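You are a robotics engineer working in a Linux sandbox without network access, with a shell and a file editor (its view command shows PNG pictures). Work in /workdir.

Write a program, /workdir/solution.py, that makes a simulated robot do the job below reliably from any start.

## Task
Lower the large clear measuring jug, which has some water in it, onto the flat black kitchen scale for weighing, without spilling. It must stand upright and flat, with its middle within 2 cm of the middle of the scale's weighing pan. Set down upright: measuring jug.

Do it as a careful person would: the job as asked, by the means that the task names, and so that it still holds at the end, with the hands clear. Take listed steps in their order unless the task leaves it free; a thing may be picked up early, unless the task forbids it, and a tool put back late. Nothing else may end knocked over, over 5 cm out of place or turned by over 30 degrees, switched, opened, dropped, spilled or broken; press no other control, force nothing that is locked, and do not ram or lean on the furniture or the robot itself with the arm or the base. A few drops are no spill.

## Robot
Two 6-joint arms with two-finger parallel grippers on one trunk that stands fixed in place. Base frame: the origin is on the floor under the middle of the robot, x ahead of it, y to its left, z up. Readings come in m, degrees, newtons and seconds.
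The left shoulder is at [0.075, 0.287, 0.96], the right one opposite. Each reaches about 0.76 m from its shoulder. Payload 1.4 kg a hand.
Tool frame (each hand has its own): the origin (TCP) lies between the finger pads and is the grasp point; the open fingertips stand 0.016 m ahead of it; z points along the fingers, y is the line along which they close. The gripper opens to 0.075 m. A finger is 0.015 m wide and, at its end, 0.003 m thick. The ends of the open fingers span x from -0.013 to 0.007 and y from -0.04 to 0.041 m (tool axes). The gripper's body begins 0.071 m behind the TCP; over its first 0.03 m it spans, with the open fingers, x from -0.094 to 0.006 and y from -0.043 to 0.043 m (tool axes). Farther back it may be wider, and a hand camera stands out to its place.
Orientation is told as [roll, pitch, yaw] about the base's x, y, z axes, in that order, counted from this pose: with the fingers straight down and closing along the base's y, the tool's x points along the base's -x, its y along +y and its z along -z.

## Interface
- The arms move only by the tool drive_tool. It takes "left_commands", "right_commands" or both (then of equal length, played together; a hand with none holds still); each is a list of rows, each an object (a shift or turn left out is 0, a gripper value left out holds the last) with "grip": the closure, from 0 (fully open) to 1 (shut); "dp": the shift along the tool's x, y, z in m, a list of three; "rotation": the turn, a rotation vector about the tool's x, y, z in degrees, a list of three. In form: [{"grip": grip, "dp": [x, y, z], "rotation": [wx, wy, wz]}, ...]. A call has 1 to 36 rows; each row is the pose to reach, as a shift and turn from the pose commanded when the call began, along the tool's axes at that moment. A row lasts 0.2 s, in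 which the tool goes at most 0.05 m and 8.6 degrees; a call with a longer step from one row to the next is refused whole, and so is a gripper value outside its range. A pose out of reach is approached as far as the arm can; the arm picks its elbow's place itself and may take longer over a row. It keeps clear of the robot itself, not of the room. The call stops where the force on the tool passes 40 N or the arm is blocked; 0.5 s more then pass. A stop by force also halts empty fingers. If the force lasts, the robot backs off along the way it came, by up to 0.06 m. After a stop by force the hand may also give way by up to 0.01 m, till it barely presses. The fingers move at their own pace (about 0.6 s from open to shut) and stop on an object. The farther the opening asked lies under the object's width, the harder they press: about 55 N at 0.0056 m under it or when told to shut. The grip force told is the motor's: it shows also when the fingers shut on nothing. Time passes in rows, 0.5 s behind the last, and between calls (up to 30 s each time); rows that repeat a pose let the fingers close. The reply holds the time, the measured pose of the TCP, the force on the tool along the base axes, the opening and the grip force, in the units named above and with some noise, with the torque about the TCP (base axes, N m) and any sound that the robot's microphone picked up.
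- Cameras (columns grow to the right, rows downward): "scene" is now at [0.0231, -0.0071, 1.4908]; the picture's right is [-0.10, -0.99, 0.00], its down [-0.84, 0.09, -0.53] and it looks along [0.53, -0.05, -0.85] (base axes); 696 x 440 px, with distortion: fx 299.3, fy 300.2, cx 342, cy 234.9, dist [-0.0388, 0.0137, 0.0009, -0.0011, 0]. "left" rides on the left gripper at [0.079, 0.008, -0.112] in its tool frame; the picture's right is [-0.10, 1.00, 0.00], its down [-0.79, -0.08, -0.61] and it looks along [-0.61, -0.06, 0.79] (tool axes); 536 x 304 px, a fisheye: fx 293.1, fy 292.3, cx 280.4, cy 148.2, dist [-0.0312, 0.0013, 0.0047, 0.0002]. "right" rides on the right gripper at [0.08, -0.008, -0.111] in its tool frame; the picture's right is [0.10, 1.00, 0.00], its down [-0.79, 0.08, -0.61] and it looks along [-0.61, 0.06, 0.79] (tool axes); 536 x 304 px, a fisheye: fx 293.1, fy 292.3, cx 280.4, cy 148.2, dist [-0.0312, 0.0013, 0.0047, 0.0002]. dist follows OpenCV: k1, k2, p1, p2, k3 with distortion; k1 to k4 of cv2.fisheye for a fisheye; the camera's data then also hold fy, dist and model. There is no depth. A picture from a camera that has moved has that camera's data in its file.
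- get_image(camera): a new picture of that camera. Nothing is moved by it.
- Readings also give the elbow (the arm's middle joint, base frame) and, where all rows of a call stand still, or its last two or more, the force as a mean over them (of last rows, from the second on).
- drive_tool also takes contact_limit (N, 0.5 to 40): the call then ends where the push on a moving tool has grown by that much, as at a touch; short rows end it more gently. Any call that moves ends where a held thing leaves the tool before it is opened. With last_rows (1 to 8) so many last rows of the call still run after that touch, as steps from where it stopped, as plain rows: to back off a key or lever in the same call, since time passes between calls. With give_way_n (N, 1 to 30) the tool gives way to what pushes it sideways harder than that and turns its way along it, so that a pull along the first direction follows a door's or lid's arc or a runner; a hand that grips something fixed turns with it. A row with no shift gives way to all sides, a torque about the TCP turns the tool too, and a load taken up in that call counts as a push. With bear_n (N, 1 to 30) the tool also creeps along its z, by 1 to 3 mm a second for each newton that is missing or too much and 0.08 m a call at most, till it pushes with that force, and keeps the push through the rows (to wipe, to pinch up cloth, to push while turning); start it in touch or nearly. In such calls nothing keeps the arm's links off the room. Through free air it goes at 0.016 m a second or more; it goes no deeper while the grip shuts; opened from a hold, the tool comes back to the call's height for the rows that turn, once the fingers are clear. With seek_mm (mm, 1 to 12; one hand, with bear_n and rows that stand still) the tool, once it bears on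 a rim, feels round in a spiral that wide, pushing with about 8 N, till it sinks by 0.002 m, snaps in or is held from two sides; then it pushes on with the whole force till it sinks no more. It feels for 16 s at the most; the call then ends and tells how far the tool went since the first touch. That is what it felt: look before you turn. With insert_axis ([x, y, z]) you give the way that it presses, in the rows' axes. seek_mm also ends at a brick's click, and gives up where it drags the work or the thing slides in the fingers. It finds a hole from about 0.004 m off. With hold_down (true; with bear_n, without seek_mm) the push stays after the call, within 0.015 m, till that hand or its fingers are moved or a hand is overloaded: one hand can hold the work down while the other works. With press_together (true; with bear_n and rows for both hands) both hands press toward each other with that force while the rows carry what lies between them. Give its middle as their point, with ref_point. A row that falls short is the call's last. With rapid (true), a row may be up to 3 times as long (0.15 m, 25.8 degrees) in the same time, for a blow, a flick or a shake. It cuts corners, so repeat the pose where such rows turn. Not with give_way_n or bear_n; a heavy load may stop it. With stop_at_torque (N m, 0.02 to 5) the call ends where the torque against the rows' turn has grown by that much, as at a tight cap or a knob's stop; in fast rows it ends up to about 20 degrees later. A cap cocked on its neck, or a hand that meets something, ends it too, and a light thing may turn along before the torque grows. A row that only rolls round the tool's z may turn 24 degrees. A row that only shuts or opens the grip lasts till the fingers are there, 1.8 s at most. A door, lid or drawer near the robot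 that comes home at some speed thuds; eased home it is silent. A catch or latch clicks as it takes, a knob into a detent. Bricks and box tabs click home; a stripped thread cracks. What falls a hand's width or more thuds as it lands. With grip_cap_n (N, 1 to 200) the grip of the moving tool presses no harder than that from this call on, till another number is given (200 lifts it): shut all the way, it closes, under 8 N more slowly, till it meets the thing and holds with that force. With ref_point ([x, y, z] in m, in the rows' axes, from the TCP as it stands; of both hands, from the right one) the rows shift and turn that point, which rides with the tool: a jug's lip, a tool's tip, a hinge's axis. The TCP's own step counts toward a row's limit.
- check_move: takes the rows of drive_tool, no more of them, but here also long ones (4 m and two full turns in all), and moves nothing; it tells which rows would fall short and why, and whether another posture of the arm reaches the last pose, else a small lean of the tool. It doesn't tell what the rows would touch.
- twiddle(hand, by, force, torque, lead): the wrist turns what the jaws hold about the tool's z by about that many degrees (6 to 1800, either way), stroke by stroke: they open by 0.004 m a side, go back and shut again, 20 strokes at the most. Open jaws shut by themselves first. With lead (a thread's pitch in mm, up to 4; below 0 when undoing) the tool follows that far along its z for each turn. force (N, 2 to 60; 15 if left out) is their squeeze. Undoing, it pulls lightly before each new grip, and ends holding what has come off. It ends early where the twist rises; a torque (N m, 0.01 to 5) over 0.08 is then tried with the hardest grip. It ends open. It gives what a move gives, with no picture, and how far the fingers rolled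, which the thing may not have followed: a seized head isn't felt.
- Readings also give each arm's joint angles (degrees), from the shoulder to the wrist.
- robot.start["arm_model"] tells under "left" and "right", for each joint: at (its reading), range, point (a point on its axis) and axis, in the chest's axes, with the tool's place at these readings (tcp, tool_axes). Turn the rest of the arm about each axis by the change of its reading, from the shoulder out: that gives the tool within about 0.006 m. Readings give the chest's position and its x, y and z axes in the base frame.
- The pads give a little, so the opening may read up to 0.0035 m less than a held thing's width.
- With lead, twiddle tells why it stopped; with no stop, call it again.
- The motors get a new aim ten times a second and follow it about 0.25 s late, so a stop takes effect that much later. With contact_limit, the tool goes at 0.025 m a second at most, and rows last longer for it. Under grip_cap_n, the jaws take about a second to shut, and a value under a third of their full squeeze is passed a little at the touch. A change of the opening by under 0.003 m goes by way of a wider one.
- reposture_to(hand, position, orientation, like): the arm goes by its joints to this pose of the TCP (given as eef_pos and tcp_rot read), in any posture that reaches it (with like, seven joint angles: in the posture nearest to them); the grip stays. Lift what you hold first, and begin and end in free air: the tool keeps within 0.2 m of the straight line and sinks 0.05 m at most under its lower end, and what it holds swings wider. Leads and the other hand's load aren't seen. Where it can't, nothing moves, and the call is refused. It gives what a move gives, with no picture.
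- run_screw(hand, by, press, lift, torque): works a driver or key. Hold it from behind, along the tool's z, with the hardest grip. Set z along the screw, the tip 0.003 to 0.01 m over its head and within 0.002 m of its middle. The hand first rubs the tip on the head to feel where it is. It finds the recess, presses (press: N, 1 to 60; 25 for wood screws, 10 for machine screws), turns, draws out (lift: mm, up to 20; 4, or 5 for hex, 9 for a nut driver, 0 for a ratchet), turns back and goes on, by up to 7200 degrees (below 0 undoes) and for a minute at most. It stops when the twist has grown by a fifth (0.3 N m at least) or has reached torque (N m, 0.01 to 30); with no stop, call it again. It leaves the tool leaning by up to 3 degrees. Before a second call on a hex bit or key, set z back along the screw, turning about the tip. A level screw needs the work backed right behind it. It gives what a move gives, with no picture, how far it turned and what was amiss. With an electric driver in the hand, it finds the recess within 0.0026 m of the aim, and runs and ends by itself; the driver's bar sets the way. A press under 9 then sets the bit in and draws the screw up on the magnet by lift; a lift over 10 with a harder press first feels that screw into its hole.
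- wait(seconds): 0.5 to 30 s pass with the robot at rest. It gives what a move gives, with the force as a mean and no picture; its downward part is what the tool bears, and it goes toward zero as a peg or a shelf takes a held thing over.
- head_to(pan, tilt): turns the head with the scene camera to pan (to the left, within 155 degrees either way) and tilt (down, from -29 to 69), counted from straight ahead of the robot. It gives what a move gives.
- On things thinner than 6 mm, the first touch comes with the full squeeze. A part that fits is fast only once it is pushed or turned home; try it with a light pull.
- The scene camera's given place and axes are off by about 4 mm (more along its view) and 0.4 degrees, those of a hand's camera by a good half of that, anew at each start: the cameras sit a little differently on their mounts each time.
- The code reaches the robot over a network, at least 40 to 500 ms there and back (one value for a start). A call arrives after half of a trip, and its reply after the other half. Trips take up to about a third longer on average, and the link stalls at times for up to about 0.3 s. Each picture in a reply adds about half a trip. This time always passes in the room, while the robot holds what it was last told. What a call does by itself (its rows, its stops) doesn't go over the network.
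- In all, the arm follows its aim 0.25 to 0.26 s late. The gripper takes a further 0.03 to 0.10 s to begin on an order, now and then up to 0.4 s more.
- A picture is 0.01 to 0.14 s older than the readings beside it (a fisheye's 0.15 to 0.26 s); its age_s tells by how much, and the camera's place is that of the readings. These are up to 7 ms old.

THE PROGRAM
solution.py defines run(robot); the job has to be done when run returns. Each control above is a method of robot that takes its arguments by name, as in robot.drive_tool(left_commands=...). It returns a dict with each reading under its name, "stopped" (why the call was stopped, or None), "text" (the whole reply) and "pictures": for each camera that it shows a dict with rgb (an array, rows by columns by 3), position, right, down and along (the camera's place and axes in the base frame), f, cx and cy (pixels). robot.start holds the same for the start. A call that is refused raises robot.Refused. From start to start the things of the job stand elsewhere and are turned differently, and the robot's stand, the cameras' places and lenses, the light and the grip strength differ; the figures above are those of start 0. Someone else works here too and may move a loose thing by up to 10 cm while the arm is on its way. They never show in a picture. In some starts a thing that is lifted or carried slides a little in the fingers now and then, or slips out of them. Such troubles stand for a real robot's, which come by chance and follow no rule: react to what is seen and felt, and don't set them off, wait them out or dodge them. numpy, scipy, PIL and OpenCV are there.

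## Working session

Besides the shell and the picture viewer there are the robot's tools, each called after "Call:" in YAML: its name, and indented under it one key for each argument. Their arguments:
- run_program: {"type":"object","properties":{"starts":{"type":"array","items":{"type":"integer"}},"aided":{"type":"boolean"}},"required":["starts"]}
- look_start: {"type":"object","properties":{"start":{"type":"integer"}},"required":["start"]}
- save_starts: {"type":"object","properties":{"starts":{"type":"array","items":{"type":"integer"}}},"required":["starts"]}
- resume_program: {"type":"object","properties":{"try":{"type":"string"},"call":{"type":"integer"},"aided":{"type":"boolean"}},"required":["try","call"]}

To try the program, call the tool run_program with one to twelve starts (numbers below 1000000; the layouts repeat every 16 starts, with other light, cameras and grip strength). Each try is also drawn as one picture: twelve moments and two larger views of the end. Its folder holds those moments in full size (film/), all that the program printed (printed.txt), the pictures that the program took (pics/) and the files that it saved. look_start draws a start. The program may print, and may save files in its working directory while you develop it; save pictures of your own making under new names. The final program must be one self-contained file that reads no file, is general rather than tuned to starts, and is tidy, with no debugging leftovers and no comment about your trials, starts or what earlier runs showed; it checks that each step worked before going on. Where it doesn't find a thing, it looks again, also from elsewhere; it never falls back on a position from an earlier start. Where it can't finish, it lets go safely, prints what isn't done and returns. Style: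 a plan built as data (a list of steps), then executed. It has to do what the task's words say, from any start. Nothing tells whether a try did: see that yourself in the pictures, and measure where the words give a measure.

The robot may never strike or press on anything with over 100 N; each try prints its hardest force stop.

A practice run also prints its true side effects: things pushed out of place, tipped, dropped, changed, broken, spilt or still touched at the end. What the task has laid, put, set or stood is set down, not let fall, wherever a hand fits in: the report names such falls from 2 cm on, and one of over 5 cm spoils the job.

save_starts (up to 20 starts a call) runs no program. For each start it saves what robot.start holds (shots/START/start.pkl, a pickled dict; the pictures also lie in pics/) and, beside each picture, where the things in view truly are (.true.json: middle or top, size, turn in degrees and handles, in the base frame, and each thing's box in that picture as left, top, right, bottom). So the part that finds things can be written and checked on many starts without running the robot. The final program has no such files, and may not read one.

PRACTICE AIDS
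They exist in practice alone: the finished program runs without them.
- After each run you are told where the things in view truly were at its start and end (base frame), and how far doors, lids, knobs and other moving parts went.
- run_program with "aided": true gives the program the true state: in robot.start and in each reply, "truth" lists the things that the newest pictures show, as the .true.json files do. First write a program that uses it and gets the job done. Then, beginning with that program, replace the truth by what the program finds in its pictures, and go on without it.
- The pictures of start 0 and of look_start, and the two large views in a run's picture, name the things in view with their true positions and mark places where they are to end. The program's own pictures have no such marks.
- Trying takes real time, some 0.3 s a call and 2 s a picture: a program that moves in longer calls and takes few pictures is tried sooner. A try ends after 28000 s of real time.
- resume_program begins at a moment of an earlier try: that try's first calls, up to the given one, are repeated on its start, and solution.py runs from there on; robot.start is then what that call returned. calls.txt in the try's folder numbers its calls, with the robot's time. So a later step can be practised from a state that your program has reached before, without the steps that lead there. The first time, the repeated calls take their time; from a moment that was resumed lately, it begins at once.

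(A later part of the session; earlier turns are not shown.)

View /workdir/pics/z.png

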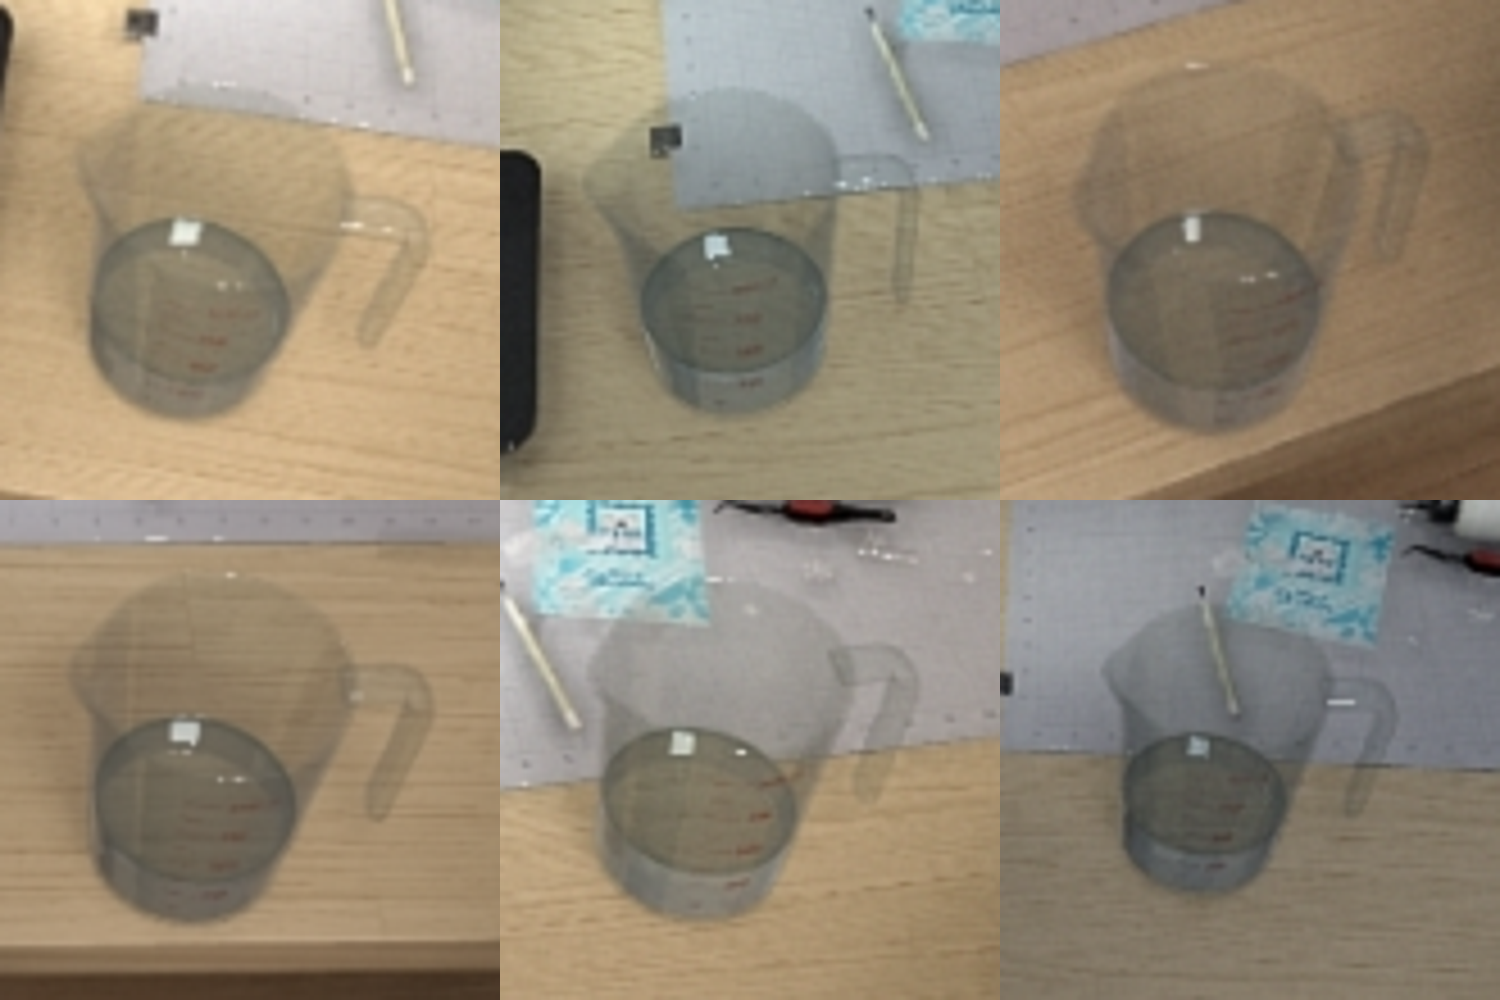

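Call:
look_start:
  start: 6

```text
time: 0.0
left_eef_pos: [0.3262, 0.2212, 0.9999]
left_tcp_rot: [-0.7, -0.3, -0.1]
left_wrist_force: [-0.3, 0.3, 0.9]
left_wrist_torque: [-0.03, 0.01, -0.02]
left_finger_gap: 0.0749
left_grip_force: 0.0
left_joint angles: [13.9, 10.2, 0.0, 88.9, 80.5, 89.4, 13.8]
left_elbow: [0.1251, 0.2839, 1.2202]
right_eef_pos: [0.281, -0.4352, 0.9964]
right_tcp_rot: [-0.7, 0.0, -0.2]
right_wrist_force: [0.0, 0.5, 1.2]
right_wrist_torque: [-0.02, 0.0, 0.01]
right_finger_gap: 0.0749
right_grip_force: 0.0
right_joint angles: [-26.7, 5.3, 0.0, 95.2, 79.1, 90.6, -26.5]
right_elbow: [0.0999, -0.3199, 1.2231]
chest position: [-0.0, -0.0001, 0.96]
chest axes: [[1.0, -0.0002, 0.0], [0.0002, 1.0, 0.0], [0.0, 0.0, 1.0]]
head pan, tilt: [-6.9, 43.0]
pictures: runs/002_start6/pics/000_scene.png, runs/002_start6/pics/000_right.png, runs/002_start6/pics/000_left.png
```

```bash
mkdir -p /workdir/dev; cd /workdir/dev; cat > kin.py <<'E'
import numpy as np, pickle
from scipy.spatial.transform import Rotation as Rot
from scipy.optimize import least_squares
d=pickle.load(open('/workdir/shots/0/start.pkl','rb'))
R0=np.diag([-1.,1,-1])
def rpy(r): return Rot.from_euler('xyz',r,degrees=True).as_matrix()@R0
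def fk(h,q,pts=False):
    m=d['arm_model'][h]; R=np.eye(3); t=np.zeros(3); P=[]
    for a,p,q0,qi in zip(m['axis'],m['point'],m['at'],q):
        Ri=Rot.from_rotvec(np.array(a)*np.radians(qi-q0)).as_matrix(); p=np.array(p)
        P.append(R@p+t+[0,0,.96])
        t=t+R@(p-Ri@p); R=R@Ri
    if pts: return P
    return R@np.array(m['tcp'])+t+[0,0,.96], R@np.array(m['tool_axes']).T
def ik(h,p,R):
    m=d['arm_model'][h]; idx=[0,1,3,4,5,6]; rg=np.array(m['range'])[idx]
    def f(x):
        q=np.zeros(7);q[idx]=x; a,b=fk(h,q)
        return np.r_[a-p,0.2*Rot.from_matrix(b@R.T).as_rotvec()]
    r=least_squares(f,np.array(m['at'])[idx],bounds=(rg[:,0],rg[:,1]))
    return r.x,np.linalg.norm(r.fun)
if __name__=='__main__':
    np.set_printoptions(precision=0,suppress=True)
    for p in [(0.43,-0.34,.88),(0.44,-0.21,.88),(0.40,-0.15,.88),(0.65,-0.18,.88),(0.586,-0.38,.88),(0.58,-0.11,.88),(0.7,0.04,.9),(0.65,0.09,.9),(0.6,0,.9)]:
        print(p)
        for e in (25,35,45,60):
            s=''
            for az in (-20,0,20,45,70,90):
                q,err=ik('right',np.array(p),rpy([0,e-90,az]))
                s+=f' {az}:'+(f'{q[2]:.0f}/{q[3]:.0f}/{q[4]:.0f}' if err<1e-3 else '---').ljust(12)
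            print('  ',e,s)
E
python3 kin.py
```

```text
(0.43, -0.34, 0.88)
   25  -20:155/-40/109  0:156/-42/81   20:151/-33/55   45:133/-1/31    70:100/62/26    90:---         
   35  -20:146/-19/106  0:147/-21/83   20:142/-13/61   45:127/13/41    70:102/55/35    90:---         
   45  -20:136/-1/103   0:137/-3/84    20:133/3/67     45:121/23/51    70:102/53/45    90:86/77/48    
   60  -20:120/21/98    0:120/21/86    20:118/24/76    45:111/36/65    70:101/53/60    90:91/67/61    
(0.44, -0.21, 0.88)
   25  -20:143/-27/132  0:151/-40/108  20:152/-41/81   45:144/-29/50   70:123/11/29    90:95/63/26    
   35  -20:135/-8/125   0:142/-19/105  20:143/-21/82   45:136/-9/56    70:118/21/39    90:97/57/35    
   45  -20:126/8/118    0:132/-1/102   20:133/-3/84    45:127/7/63     70:113/29/49    90:97/55/45    
   60  -20:112/28/108   0:115/22/97    20:116/21/86    45:112/27/73    70:104/41/64    90:95/55/60    
(0.4, -0.15, 0.88)
   25  -20:140/-14/143  0:152/-35/122  20:157/-42/95   45:153/-37/61   70:138/-10/35   90:115/36/25   
   35  -20:133/3/134    0:143/-15/117  20:147/-21/94   45:144/-16/66   70:131/6/44     90:113/38/36   
   45  -20:125/16/125   0:134/2/111    20:137/-3/94    45:134/1/71     70:124/18/53    90:111/40/46   
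   60  -20:114/32/112   0:118/24/103   20:120/20/92    45:119/23/78    70:113/33/67    90:105/46/61   
(0.65, -0.18, 0.88)
   25  -20:86/-10/125   0:95/-21/103   20:96/-21/80    45:85/-9/53     70:50/32/31     90:---         
   35  -20:74/10/120    0:83/-1/101    20:84/-1/81     45:72/12/58     70:30/54/40     90:---         
   45  -20:56/31/115    0:67/20/99     20:67/20/83     45:55/32/64     70:---          90:---         
   60  -20:---          0:---          20:---          45:---          70:---          90:---         
(0.586, -0.38, 0.88)
   25  -20:116/-30/104  0:117/-30/80   20:110/-22/57   45:89/10/34     70:---          90:---         
   35  -20:106/-10/102  0:107/-11/81   20:101/-2/61    45:80/26/42     70:---          90:---         
   45  -20:94/9/100     0:94/8/83      20:88/16/67     45:70/39/51     70:---          90:---         
   60  -20:69/38/96     0:70/37/85     20:65/43/75     45:50/59/65     70:---          90:---         
(0.58, -0.11, 0.88)
   25  -20:96/-9/135    0:108/-24/113  20:111/-29/90   45:106/-22/61   70:87/5/37      90:45/59/26    
   35  -20:86/10/128    0:97/-5/110    20:101/-9/90    45:95/-2/65     70:76/23/45     90:37/66/36    
   45  -20:73/28/121    0:84/15/106    20:88/10/90     45:82/17/70     70:64/39/53     90:19/79/46    
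   60  -20:46/55/110    0:56/45/101    20:59/41/90     45:55/46/77     70:36/64/66     90:---         
(0.7, 0.04, 0.9)
   25  -20:---          0:---          20:25/15/99     45:---          70:---          90:---         
   35  -20:---          0:---          20:---          45:---          70:---          90:---         
   45  -20:---          0:---          20:---          45:---          70:---          90:---         
   60  -20:---          0:---          20:---          45:---          70:---          90:---         
(0.65, 0.09, 0.9)
   25  -20:---          0:---          20:43/7/105     45:44/6/77      70:---          90:---         
   35  -20:---          0:---          20:---          45:---          70:---          90:---         
   45  -20:---          0:---          20:---          45:---          70:---          90:---         
   60  -20:---          0:---          20:---          45:---          70:---          90:---         
(0.6, 0, 0.9)
   25  -20:59/18/141    0:80/-6/122    20:89/-15/100   45:87/-13/72    70:70/5/46      90:---         
   35  -20:39/41/134    0:66/15/118    20:75/5/99      45:74/7/74      70:54/27/52     90:---         
   45  -20:---          0:44/38/113    20:56/27/97     45:53/29/77     70:19/56/59     90:---         
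   60  -20:---          0:---          20:---          45:---          70:---          90:---         
```

```bash
cd /workdir/dev; cat > base.py <<'E'
import numpy as np, pickle, time
from scipy.spatial.transform import Rotation as Rot
np.set_printoptions(precision=4,suppress=True,linewidth=200)
R0=np.diag([-1.,1,-1])
def rpy(r): return Rot.from_euler('xyz',r,degrees=True).as_matrix()@R0
def aim(az,e): return rpy([0,e-90,az])
class B:
    def __init__(s,robot):
        s.r=robot; s.last=robot.start; s.log=[]
        s.cmd={h:s.pose(h) for h in('left','right')}
    def pose(s,h): return np.array(s.last[h+'_eef_pos']),rpy(s.last[h+'_tcp_rot'])
    def move(s,h,p,R=None,v=0.04,w=7,grip=None,hold=0,**kw):
        p=np.array(p,float)
        if R is None: R=s.cmd[h][1]
        while True:
            p0,Ra=s.cmd[h]
            dp=Ra.T@(p-p0); rv=Rot.from_matrix(Ra.T@R).as_rotvec(degrees=True)
            n=max(1,int(np.ceil(max(np.linalg.norm(dp)/v,np.linalg.norm(rv)/w))))
            m=min(n,36-hold)
            rows=[dict(dp=list(dp*i/n),rotation=list(rv*i/n)) for i in list(range(1,m+1))+[m]*hold]
            if grip is not None:
                for r in rows: r['grip']=grip
            s.last=s.r.drive_tool(**{h+'_commands':rows},**kw)
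            s.cmd[h]=(p0+Ra@dp*m/n,Ra@Rot.from_rotvec(rv*m/n,degrees=True).as_matrix())
            if s.last['stopped']:
                print('STOPPED',s.last['stopped']); s.cmd[h]=s.pose(h); break
            if m==n: break
        l=s.last
        print(h,'t',l['time'],'cmd',p,'err',np.array(l[h+'_eef_pos'])-p,'rot',l[h+'_tcp_rot'],'F',l[h+'_wrist_force'],l[h+'_wrist_torque'],'gap',l[h+'_finger_gap'],l[h+'_grip_force'],list(l.get('pictures',{})))
        return l
    def shot(s,cam,tag=''):
        r=s.r.get_image(camera=cam); r['tag']=tag; r['readings']={k:v for k,v in s.last.items() if k!='pictures'}; s.log.append(r); 
        j=thing(r,'measuring jug')
        if j: print('   shot',tag,cam,{k:j[k] for k in j if k not in('name','box','size')})
        return r
    def save(s): pickle.dump(s.log,open('log.pkl','wb'))
def thing(r,n):
    t=r.get('truth') or []
    if isinstance(t,dict): t=t.get('things',[])
    for x in t:
        if x['name']==n: return x
E
cat > e1.py <<'E'
def run(robot):
    b=B(robot)
    print(robot.start['truth'])
    r=b.move('left',[0.22,0.45,1.03],aim(0,90)); print(r['text']); print(r.keys())
    r=robot.head_to(pan=-5,tilt=52); print(r['text'],r.keys(),list(r['pictures']))
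    r=b.shot('scene','a'); print(r['text'],r.keys())
    j=thing(r,'measuring jug'); h=np.array(j['handles'][0]); c=np.array(j['centre'])
    b.move('right',[0.3,-0.35,1.02],aim(30,40))
    for az,e,back,up in [(0,35,0.13,0.05),(30,35,0.1,0.03),(60,35,0.1,0.03),(90,35,0.1,0.03),(90,35,0.05,0.02),(60,35,0.05,0.02)]:
        u=np.array([np.cos(np.radians(az)),np.sin(np.radians(az)),0])
        b.move('right',h-u*back+[0,0,up],aim(az,e),hold=2)
        b.shot('right',f'{az}')
        b.shot('scene',f'{az}')
    b.move('right',h+[-0.1,-0.1,0.1],aim(30,35),hold=2)
    b.move('right',c+[-0.1,-0.03,0.075],aim(0,45),hold=2)
    b.shot('right','side')
    b.move('right',c+[-0.1,-0.06,0.0],aim(0,35),hold=2)
    b.shot('right','side')
    b.save()
E
cat base.py e1.py > ../solution.py
```

```text
(no output)
```

Call:
run_program:
  starts: [0]
  aided: true

```text
start 0: the program ran to its end; ended at 29 s after 27 calls; force stops 0; side effects: none; picture: runs/003_start0/film.png
truly, at the start (base frame, m): measuring jug middle [0.472, -0.143, 0.852], turned -90.0 degrees; kitchen scale pan top [0.598, 0.13, 0.798], turned -90.0 degrees; kitchen scale tare button middle [0.494, 0.075, 0.799], slid to -0.0 (shut 0.0, open 0.002); kitchen scale middle [0.58, 0.13, 0.789], turned -90.0 degrees
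truly, at the end (base frame, m): measuring jug middle [0.472, -0.143, 0.852], turned -90.0 degrees; kitchen scale pan top [0.598, 0.13, 0.798], turned -90.0 degrees; kitchen scale tare button middle [0.494, 0.075, 0.799], slid to -0.0 (shut 0.0, open 0.002); wax pick middle [0.737, -0.187, 0.79], turned 99.0 degrees; kitchen scale middle [0.58, 0.13, 0.789], turned -90.0 degrees
truly, parts that move: kitchen scale tare button slides from 0 (shut) to 2 (open) mm: -0 at the start, -0 to -0 on the way, -0 at the end; card front turns from 0 (shut) to 172 (open) degrees: -0 at the start, -0 to -0 on the way, -0 at the end; tweezer grip turns from 0 (shut) to 4 (open) degrees: -0 at the start, -0 to -0 on the way, -0 at the end; ribbon bow turns from -4 (shut) to 60 (open) degrees: 0 at the start, 0 to 0 on the way, 0 at the end; ribbon bow turns from -9 (shut) to 60 (open) degrees: -4.5 at the start, -4.5 to -4.5 on the way, -4.5 at the end
0.223, 0.86]]}
right t 14.2 cmd [ 0.422  -0.3096  0.89  ] err [-0.0025 -0.0004  0.    ] rot [-0.1, -54.6, 60.0] F [-2.2, 3.1, 1.1] [-0.06, -0.01, -0.04] gap 0.0751 0.1 []
   shot 60 right {'centre': [0.472, -0.143, 0.852], 'yaw': -90.0, 'tilt': 0, 'foot_top_z': [0.78, 0.925], 'handles': [[0.472, -0.223, 0.86]]}
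   shot 60 scene {'centre': [0.472, -0.143, 0.852], 'yaw': -90.0, 'tilt': 0, 'foot_top_z': [0.78, 0.925], 'handles': [[0.472, -0.223, 0.86]]}
right t 17.0 cmd [ 0.472 -0.323  0.89 ] err [-0.0008  0.0015  0.0024] rot [-0.8, -54.8, 89.2] F [-4.4, 2.1, -0.1] [0.03, -0.01, -0.02] gap 0.0751 0.0 []
   shot 90 right {'centre': [0.472, -0.143, 0.852], 'yaw': -90.0, 'tilt': 0, 'foot_top_z': [0.78, 0.925], 'handles': [[0.472, -0.223, 0.86]]}
   shot 90 scene {'centre': [0.472, -0.143, 0.852], 'yaw': -90.0, 'tilt': 0, 'foot_top_z': [0.78, 0.925], 'handles': [[0.472, -0.223, 0.86]]}
right t 19.1 cmd [ 0.472 -0.273  0.88 ] err [ 0.0015  0.0018 -0.0048] rot [1.1, -54.3, 88.7] F [4.8, -2.8, -0.3] [-0.07, 0.04, 0.06] gap 0.0751 0.0 []
   shot 90 right {'centre': [0.472, -0.143, 0.852], 'yaw': -90.0, 'tilt': 0, 'foot_top_z': [0.78, 0.925], 'handles': [[0.472, -0.223, 0.86]]}
   shot 90 scene {'centre': [0.472, -0.143, 0.852], 'yaw': -90.0, 'tilt': 0, 'foot_top_z': [0.78, 0.925], 'handles': [[0.472, -0.223, 0.86]]}
right t 21.9 cmd [ 0.447  -0.2663  0.88  ] err [ 0.0017  0.0016 -0.0036] rot [0.8, -54.8, 58.6] F [4.3, -2.5, -0.7] [0.0, -0.03, 0.06] gap 0.0751 0.0 []
   shot 60 right {'centre': [0.472, -0.143, 0.852], 'yaw': -90.0, 'tilt': 0, 'foot_top_z': [0.78, 0.925], 'handles': [[0.472, -0.223, 0.86]]}
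   shot 60 scene {'centre': [0.472, -0.143, 0.852], 'yaw': -90.0, 'tilt': 0, 'foot_top_z': [0.78, 0.925], 'handles': [[0.472, -0.223, 0.86]]}
right t 24.6 cmd [ 0.372 -0.323  0.96 ] err [0.0054 0.0042 0.0015] rot [-2.2, -55.6, 31.5] F [2.5, -1.1, 0.9] [-0.03, -0.11, 0.06] gap 0.0751 0.0 []
right t 26.7 cmd [ 0.372 -0.173  0.927] err [ 0.0017  0.0045 -0.0001] rot [-0.2, -45.1, -0.3] F [-1.2, -0.2, 0.4] [-0.01, 0.02, 0.05] gap 0.0751 0.1 []
   shot side right {'centre': [0.472, -0.143, 0.852], 'yaw': -90.0, 'tilt': 0, 'foot_top_z': [0.78, 0.925], 'handles': [[0.472, -0.223, 0.86]]}
right t 28.7 cmd [ 0.372 -0.203  0.852] err [0.0027 0.0066 0.0033] rot [0.2, -55.1, -0.6] F [-1.4, 0.7, 3.1] [0.02, 0.05, -0.01] gap 0.0751 0.1 []
   shot side right {'centre': [0.472, -0.143, 0.852], 'yaw': -90.0, 'tilt': 0, 'foot_top_z': [0.78, 0.925], 'handles': [[0.472, -0.223, 0.86]]}
```

```bash
cd /workdir/runs/003_start0; ls . pics; head -c 4500 printed.txt | cut -c1-400; head -8 calls.txt | cut -c1-200; python3 -c "
import pickle,numpy as np,cv2
L=pickle.load(open('log.pkl','rb'))
ims=[r['pictures']['right']['rgb'][::-1,::-1] for r in L if 'right' in r['pictures']]
ims=[cv2.resize(i,None,fx=1.4,fy=1.4,interpolation=cv2.INTER_CUBIC) for i in ims]
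cv2.imwrite('/workdir/pics/z.png',np.vstack([np.hstack(ims[i:i+2]) for i in range(0,8,2)])[...,::-1])
"
```

```text
.:
calls.txt
film
film.png
log.pkl
pics
printed.txt
solution.py

pics:
000_left.json
000_left.png
000_right.json
000_right.png
000_scene.json
000_scene.png
003_scene.json
003_scene.png
006_right.json
006_right.png
007_scene.json
007_scene.png
009_right.json
009_right.png
010_scene.json
010_scene.png
012_right.json
012_right.png
013_scene.json
013_scene.png
015_right.json
015_right.png
016_scene.json
016_scene.png
018_right.json
018_right.png
019_scene.json
019_scene.png
021_right.json
021_right.png
022_scene.json
022_scene.png
025_right.json
025_right.png
028_right.json
028_right.png
[{'name': 'measuring jug', 'centre': [0.472, -0.143, 0.852], 'size': [0.173, 0.12, 0.145], 'yaw': -90.0, 'tilt': 0, 'foot_top_z': [0.78, 0.925], 'handles': [[0.472, -0.223, 0.86]]}, {'name': 'kitchen scale pan', 'top': [0.598, 0.13, 0.798], 'size': [0.146, 0.14], 'yaw': -90.0}, {'name': 'kitchen scale tare button', 'centre': [0.494, 0.075, 0.799], 'handles': [[0.494, 0.075, 0.801]], 'moves': 'slid
left t 2.5 cmd [0.22 0.45 1.03] err [ 0.0002 -0.0018  0.0002] rot [0.2, 0.0, 0.4] F [-2.0, -2.8, -2.6] [0.07, 0.0, 0.07] gap 0.0751 0.1 []
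time: 2.5
left_eef_pos: [0.2202, 0.4482, 1.0302]
left_tcp_rot: [0.2, 0.0, 0.4]
left_wrist_force: [-2.0, -2.8, -2.6]
left_wrist_torque: [0.07, 0.0, 0.07]
left_finger_gap: 0.0751
left_grip_force: 0.1
left_joint angles: [-35.9, -3.5, 0.0, 96.5, 86.8, 90.2, -35.5]
left_elbow: [0.063, 0.3021, 1.224]
right_eef_pos: [0.2637, -0.4654, 1.0241]
right_tcp_rot: [-0.7, -0.1, -0.3]
right_wrist_force: [0.0, -0.5, -0.3]
right_wrist_torque: [-0.03, 0.02, 0.0]
right_finger_gap: 0.0751
right_grip_force: 0.1
right_joint angles: [-33.5, 5.9, 0.0, 88.3, 85.4, 90.5, -33.2]
right_elbow: [0.0999, -0.326, 1.2228]
left joints allow a turn about the tool's z of: [60.0, -140.0]
chest position: [-0.0, 0.0, 0.9599]
chest axes: [[1.0, 0.0, 0.0], [0.0, 1.0, 0.0], [0.0, 0.0, 1.0]]
head pan, tilt: [-5.9, 58.1]
dict_keys(['stopped', 'text', 'time', 'left_eef_pos', 'left_tcp_rot', 'left_wrist_force', 'left_wrist_torque', 'left_finger_gap', 'left_grip_force', 'left_joint angles', 'left_elbow', 'right_eef_pos', 'right_tcp_rot', 'right_wrist_force', 'right_wrist_torque', 'right_finger_gap', 'right_grip_force', 'right_joint angles', 'right_elbow', "left joints allow a turn about the tool's z of", 'chest posit
time: 3.7
left_eef_pos: [0.2202, 0.4484, 1.0302]
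left_tcp_rot: [0.3, 0.0, 0.5]
left_wrist_force: [-2.0, -0.9, -2.0]
left_wrist_torque: [0.1, 0.02, 0.07]
left_finger_gap: 0.0751
left_grip_force: 0.2
left_joint angles: [-35.9, -3.5, 0.0, 96.5, 86.8, 90.2, -35.5]
left_elbow: [0.063, 0.3021, 1.224]
right_eef_pos: [0.2637, -0.4654, 1.0241]
right_tcp_rot: [-0.7, -0.1, -0.3]
right_wrist_force: [-0.2, 0.3, 0.1]
right_wrist_torque: [-0.04, 0.02, -0.02]
right_finger_gap: 0.0751
right_grip_force: 0.0
right_joint angles: [-33.5, 5.9, 0.0, 88.3, 85.4, 90.5, -33.2]
right_elbow: [0.0999, -0.326, 1.2228]
chest position: [-0.0, 0.0, 0.9599]
chest axes: [[1.0, 0.0, 0.0], [0.0, 1.0, 0.0], [0.0, 0.0, 1.0]]
head pan, tilt: [-5.0, 52.1] dict_keys(['stopped', 'text', 'time', 'left_eef_pos', 'left_tcp_rot', 'left_wrist_force', 'left_wrist_torque', 'left_finger_gap', 'left_grip_force', 'left_joint angles', 'left_elbow', 'right_eef_pos', 'right_tcp_rot', 'right_wrist_force', 'right_wrist_torque', 'right_finger_gap', 'right_grip_force', 'right_joint angles', 'right_elbow', 'chest position', 'chest axes', '
   shot a scene {'centre': [0.472, -0.143, 0.852], 'yaw': -90.0, 'tilt': 0, 'foot_top_z': [0.78, 0.925], 'handles': [[0.472, -0.223, 0.86]]}
taken dict_keys(['stopped', 'text', 'taken', 'truth', 'pictures', 'tag', 'readings'])
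right t 6.6 cmd [ 0.3  -0.35  1.02] err [-0.0009  0.0001  0.0006] rot [0.3, -49.6, 29.7] F [1.6, -1.1, 3.7] [0.04, 0.11, -0.06] gap 0.0751 0.1 []
right t 8.7 cmd [ 0.342 -0.223  0.91 ] err [-0.0008  0.0012  0.0015] rot [-0.3, -54.9, 0.5] F [-1.6, -1.9, 1.2] [0.0, 0.06, 0.06] gap 0.0751 0.0 []
   shot 0 right {'centre': [0.472, -0.143, 0.852], 'yaw': -90.0, 'tilt': 0, 'foot_top_z': [0.78, 0.925], 'handles': [[0.472, -0.223, 0.86]]}
   shot 0 scene {'centre': [0.472, -0.143, 0.852], 'yaw': -90.0, 'tilt': 0, 'foot_top_z': [0.78, 0.925], 'handles': [[0.472, -0.223, 0.86]]}
right t 11.4 cmd [ 0.3854 -0.273   0.89  ] err [-0.0039 -0.0006 -0.0017] rot [0.0, -55.0, 29.6] F [-1.6, 1.4, -0.2] [0.03, 0.04, -0.06] gap 0.0751 0.0 []
   shot 30 right {'centre': [0.472, -0.143, 0.852], 'yaw': -90.0, 'tilt': 0, 'foot_top_z': [0.78, 0.925], 'handles': [[0.472, -0.223, 0.86]]}
   shot 30 scene {'centre': [0.472, -0.143, 0.852], 'yaw': -90.0, 'tilt': 0, 'foot_top_z': [0.78, 0.925], 'handles': [[0.472, -0.223, 0.86]]}
right t 14.2 cmd [ 0.422  -0.3096  0.89  ] err [-0.0025 -0.0004  0.    ] rot [-0.1, -54.6, 60.0] F [-2.2, 3.1, 1.1] [-0.06
1 2.5 s drive_tool
2 3.7 s head_to
3 4.0 s get_image
4 6.6 s drive_tool
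5 8.7 s drive_tool
6 8.9 s get_image
7 9.3 s get_image
8 11.4 s drive_tool
```

View /workdir/pics/z.png

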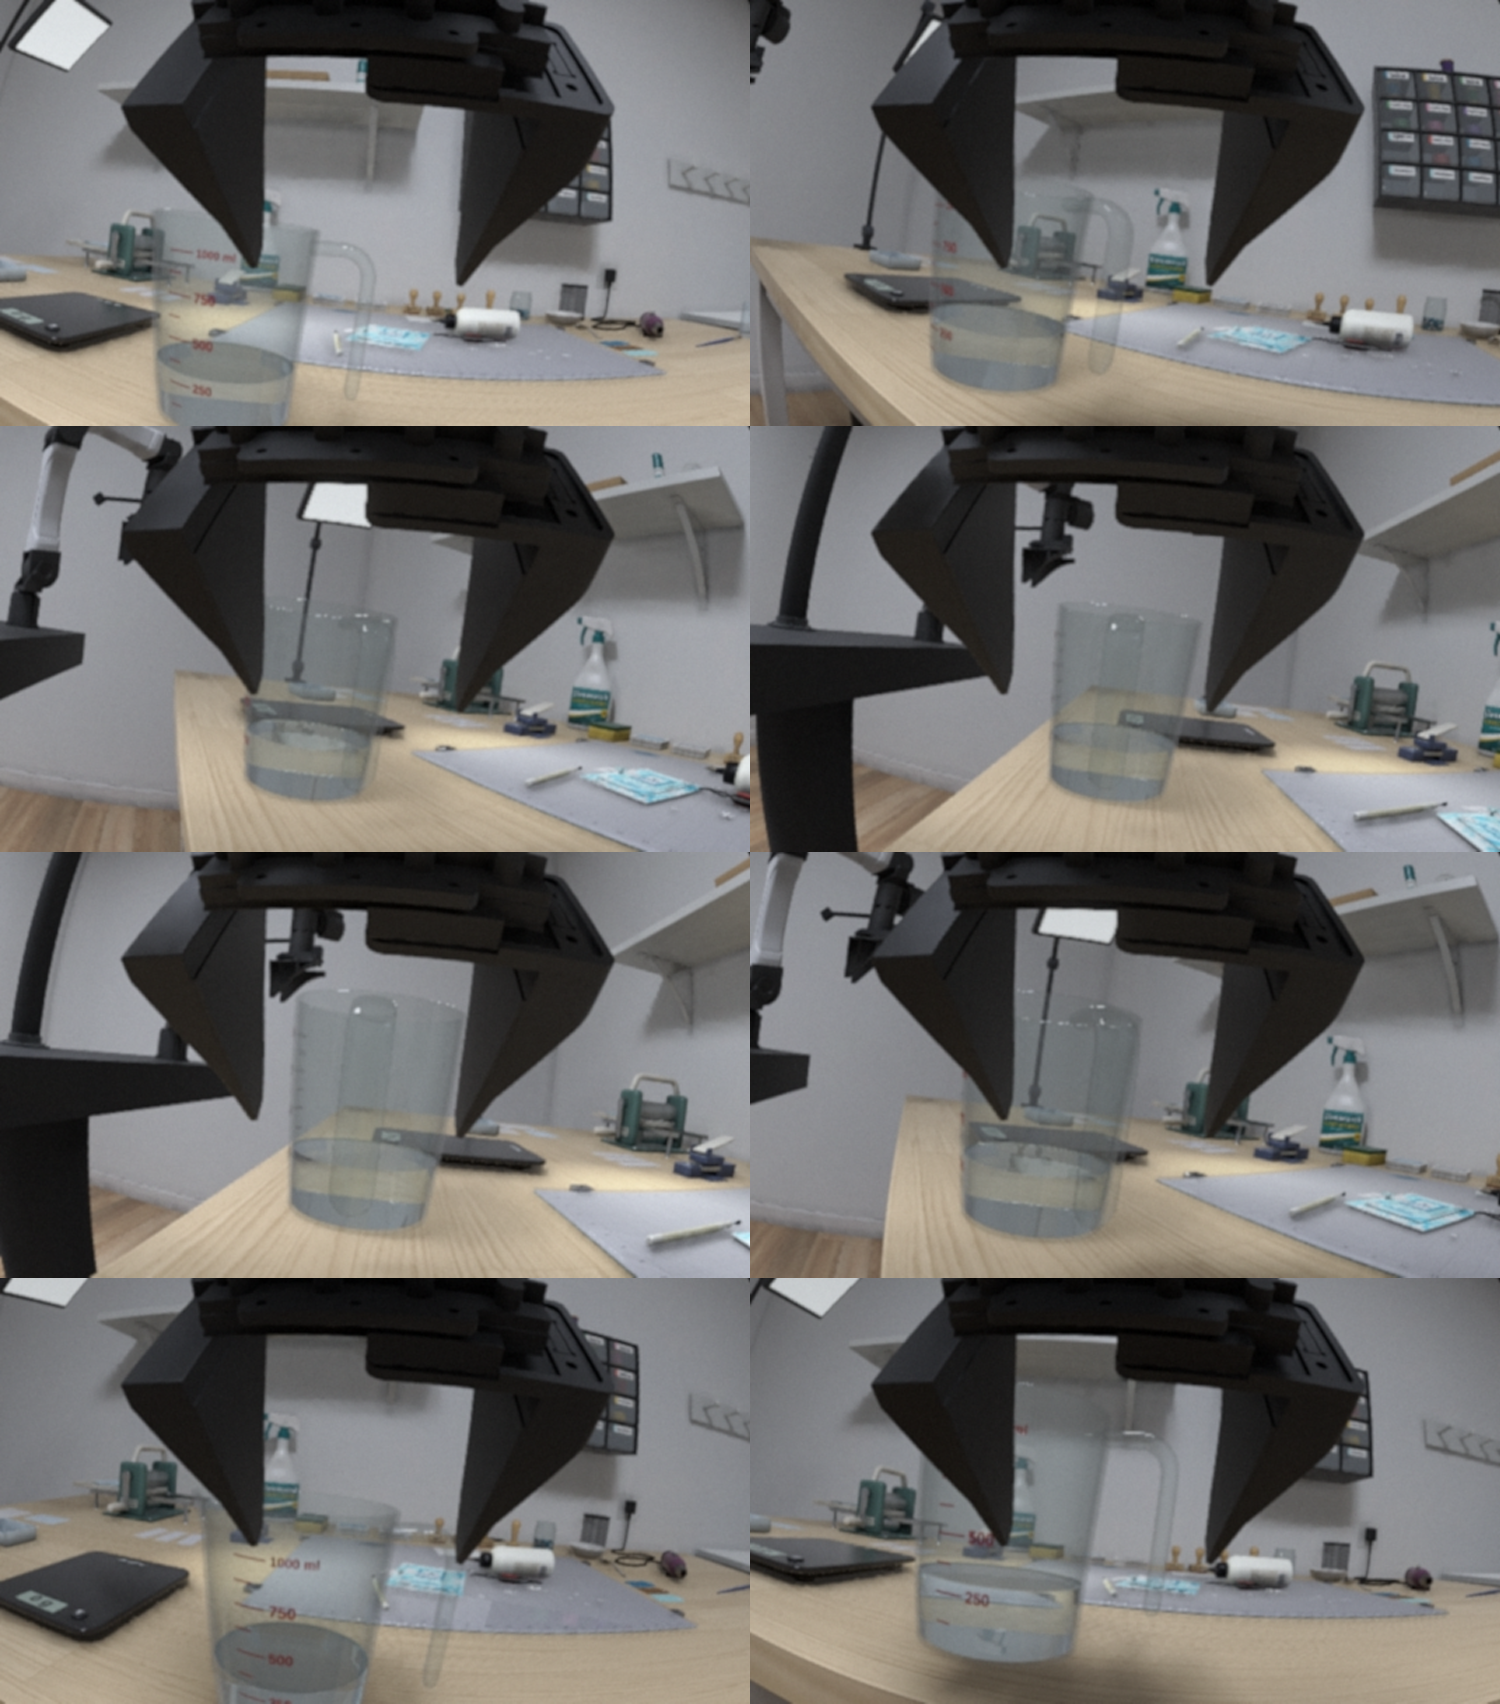

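View /workdir/runs/003_start0/film.png

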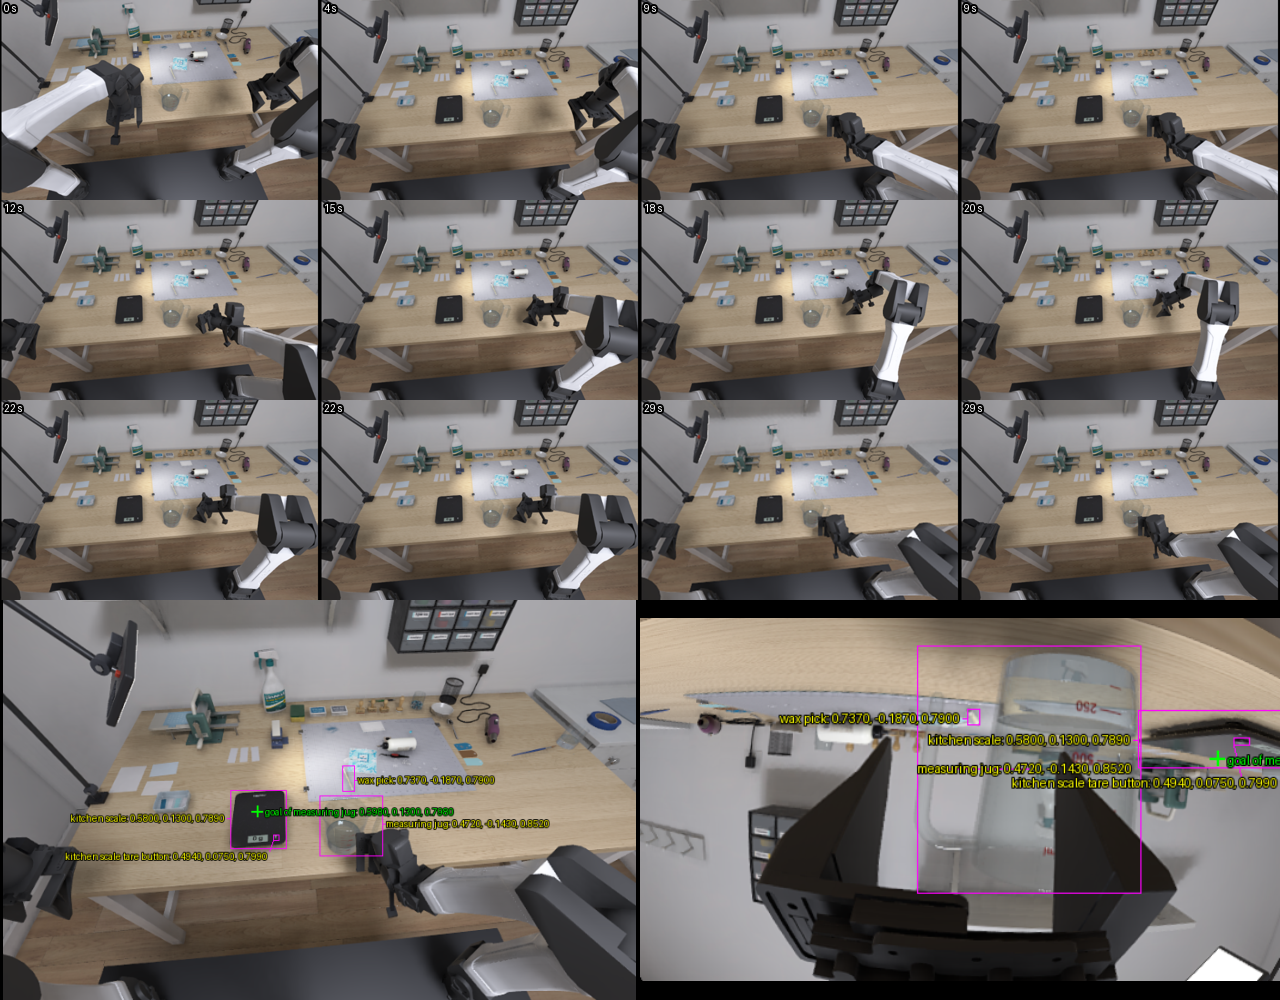

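```bash
cd /workdir/dev; sed -i "s/,list(l.get('pictures',{})))/,J(l))/" base.py; cat >> base.py <<'E'
def J(r):
    j=thing(r,'measuring jug')
    return (j['centre'],j['yaw'],j['tilt'],j['foot_top_z']) if j else None
def U(az): return np.array([np.cos(np.radians(az)),np.sin(np.radians(az)),0])
E
cat > e2.py <<'E'
def run(robot):
    b=B(robot)
    r=b.move('left',[0.22,0.45,1.03],aim(0,90))
    r=robot.head_to(pan=-5,tilt=52)
    b.move('right',[0.3,-0.35,1.02],aim(30,40))
    for skew,e,deep,z in [(0,35,0.010,0.865),(0,35,0.010,0.895),(25,35,0.010,0.88),(45,30,0.010,0.88)]:
        print('=====',skew,e,deep,z)
        r=b.shot('scene','a')
        j=thing(r,'measuring jug'); h=np.array(j['handles'][0]); h[2]=z
        az=j['yaw']+180-skew
        u=U(az)
        b.move('right',h-u*0.06,aim(az,e),hold=2)
        b.move('right',h+u*deep,v=0.015,hold=2)
        b.shot('right','open')
        for g in (0.3,0.5,0.62,0.7,1.0): b.move('right',h+u*deep,grip=g,hold=1)
        b.shot('right','closed')
        b.move('right',h+u*deep+[0,0,0.05],v=0.008,hold=3)
        b.shot('right','lifted')
        b.last=robot.wait(seconds=8); print(J(b.last))
        b.shot('scene','lifted')
        b.move('right',h+u*deep,v=0.005,hold=2)
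        b.move('right',h+u*deep,grip=0.6,hold=2)
        b.move('right',h+u*deep,grip=0,hold=2)
        b.move('right',h-u*0.06,v=0.02)
    b.save()
E
cat base.py e2.py > ../solution.py
```

```text
(no output)
```

Call:
run_program:
  starts: [0]
  aided: true

```text
start 0: the program ran to its end; ended at 135 s after 75 calls; force stops 0; side effects: none; picture: runs/004_start0/film.png
truly, at the start (base frame, m): measuring jug middle [0.472, -0.143, 0.852], turned -90.0 degrees; kitchen scale pan top [0.598, 0.13, 0.798], turned -90.0 degrees; kitchen scale tare button middle [0.494, 0.075, 0.799], slid to -0.0 (shut 0.0, open 0.002); kitchen scale middle [0.58, 0.13, 0.789], turned -90.0 degrees
truly, at the end (base frame, m): measuring jug middle [0.432, -0.148, 0.852], turned -40.0 degrees; kitchen scale pan top [0.598, 0.13, 0.798], turned -90.0 degrees; wax pick middle [0.737, -0.187, 0.79], turned 99.0 degrees; kitchen scale tare button middle [0.494, 0.075, 0.799], slid to -0.0 (shut 0.0, open 0.002); pick cap middle [0.791, -0.43, 0.791], turned 69.0 degrees; card front middle [0.829, -0.263, 0.788], turned to -0.0 degrees (shut 0.0, open 172.0); ribbon bow middle [0.834, -0.202, 0.789], turned to -4.5 degrees (shut -9.0, open 60.0); ribbon bow middle [0.838, -0.233, 0.792], turned to 0.0 degrees (shut -4.0, open 60.0); kitchen scale middle [0.58, 0.13, 0.789], turned -90.0 degrees
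truly, parts that move: kitchen scale tare button slides from 0 (shut) to 2 (open) mm: -0 at the start, -0 to -0 on the way, -0 at the end; card front turns from 0 (shut) to 172 (open) degrees: -0 at the start, -0 to -0 on the way, -0 at the end; ribbon bow turns from -4 (shut) to 60 (open) degrees: 0 at the start, 0 to 0 on the way, 0 at the end; ribbon bow turns from -9 (shut) to 60 (open) degrees: -4.5 at the start, -4.5 to -4.5 on the way, -4.5 at the end; tweezer grip turns from 0 (shut) to 4 (open) degrees: -0 at the start, -0 to -0 on the way, -0 at the end
[0.502, -0.167, 0.852], -113.0, 0, [0.78, 0.925])
right t 109.8 cmd [ 0.4783 -0.2383  0.88  ] err [-0.0016 -0.0007 -0.0008] rot [-0.5, -60.0, 22.4] F [-1.8, -0.1, -0.1] [-0.06, -0.01, 0.08] gap 0.0374 0.0 ([0.502, -0.169, 0.852], -110.0, 0, [0.78, 0.925])
STOPPED stopped in row 2 (right hand): the held thing left the tool; the commanded pose is now the measured one
right t 111.2 cmd [ 0.4783 -0.2383  0.88  ] err [-0.0018 -0.     -0.0007] rot [-1.4, -60.0, 23.7] F [3.4, -1.3, -1.1] [-0.03, -0.04, 0.0] gap 0.0319 0.8 ([0.507, -0.168, 0.853], -113.0, 0, [0.78, 0.926])
right t 112.3 cmd [ 0.4783 -0.2383  0.88  ] err [-0.0007 -0.0017 -0.0005] rot [-2.0, -59.8, 23.9] F [-2.4, -0.4, 0.2] [-0.1, -0.17, 0.03] gap 0.0235 11.8 ([0.513, -0.167, 0.855], -117.0, 4, [0.778, 0.932])
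right t 113.6 cmd [ 0.4783 -0.2383  0.88  ] err [-0.0001 -0.0034 -0.0004] rot [-2.7, -59.9, 24.4] F [-2.6, 0.9, -0.3] [-0.22, -0.15, -0.04] gap 0.022 54.7 ([0.515, -0.167, 0.856], -119.0, 5, [0.777, 0.935])
   shot closed right {'centre': [0.515, -0.167, 0.856], 'yaw': -119.0, 'tilt': 5, 'foot_top_z': [0.777, 0.935], 'handles': [[0.476, -0.238, 0.862]]}
right t 116.7 cmd [ 0.4783 -0.2383  0.93  ] err [-0.0166 -0.0043 -0.0307] rot [0.7, -53.9, 21.4] F [0.8, 0.1, -6.3] [-0.24, 0.11, 0.0] gap 0.0212 51.3 ([0.485, -0.17, 0.865], -115.0, 16, [0.77, 0.96])
   shot lifted right {'centre': [0.485, -0.17, 0.865], 'yaw': -115.0, 'tilt': 17, 'foot_top_z': [0.77, 0.96], 'handles': [[0.453, -0.242, 0.881]]}
([0.476, -0.169, 0.867], -110.0, 21, [0.767, 0.967])
   shot lifted scene {'centre': [0.476, -0.169, 0.867], 'yaw': -110.0, 'tilt': 21, 'foot_top_z': [0.767, 0.967], 'handles': [[0.452, -0.243, 0.885]]}
right t 129.8 cmd [ 0.4783 -0.2383  0.88  ] err [ 0.0078 -0.0043  0.0091] rot [-5.3, -61.7, 26.1] F [1.4, -0.1, 2.3] [-0.08, -0.14, -0.03] gap 0.0119 53.7 ([0.447, -0.171, 0.867], -75.0, 32, [0.77, 0.965])
right t 131.3 cmd [ 0.4783 -0.2383  0.88  ] err [ 0.0058 -0.0029  0.007 ] rot [-3.9, -61.2, 25.5] F [0.5, -0.5, 1.4] [-0.06, -0.02, -0.02] gap 0.0299 0.1 ([0.436, -0.168, 0.852], -35.0, 0, [0.78, 0.925])
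right t 133.1 cmd [ 0.4783 -0.2383  0.88  ] err [ 0.004  -0.0031  0.0051] rot [-3.1, -60.8, 24.5] F [-0.1, -1.1, 2.0] [-0.07, -0.03, -0.01] gap 0.0751 0.1 ([0.433, -0.148, 0.852], -39.0, 0, [0.78, 0.925])
right t 134.6 cmd [ 0.4134 -0.2645  0.88  ] err [0.004  0.0018 0.001 ] rot [-1.4, -60.4, 23.2] F [4.7, 1.6, -2.0] [0.01, -0.05, -0.12] gap 0.0751 0.0 ([0.432, -0.148, 0.852], -40.0, 0, [0.78, 0.925])
```

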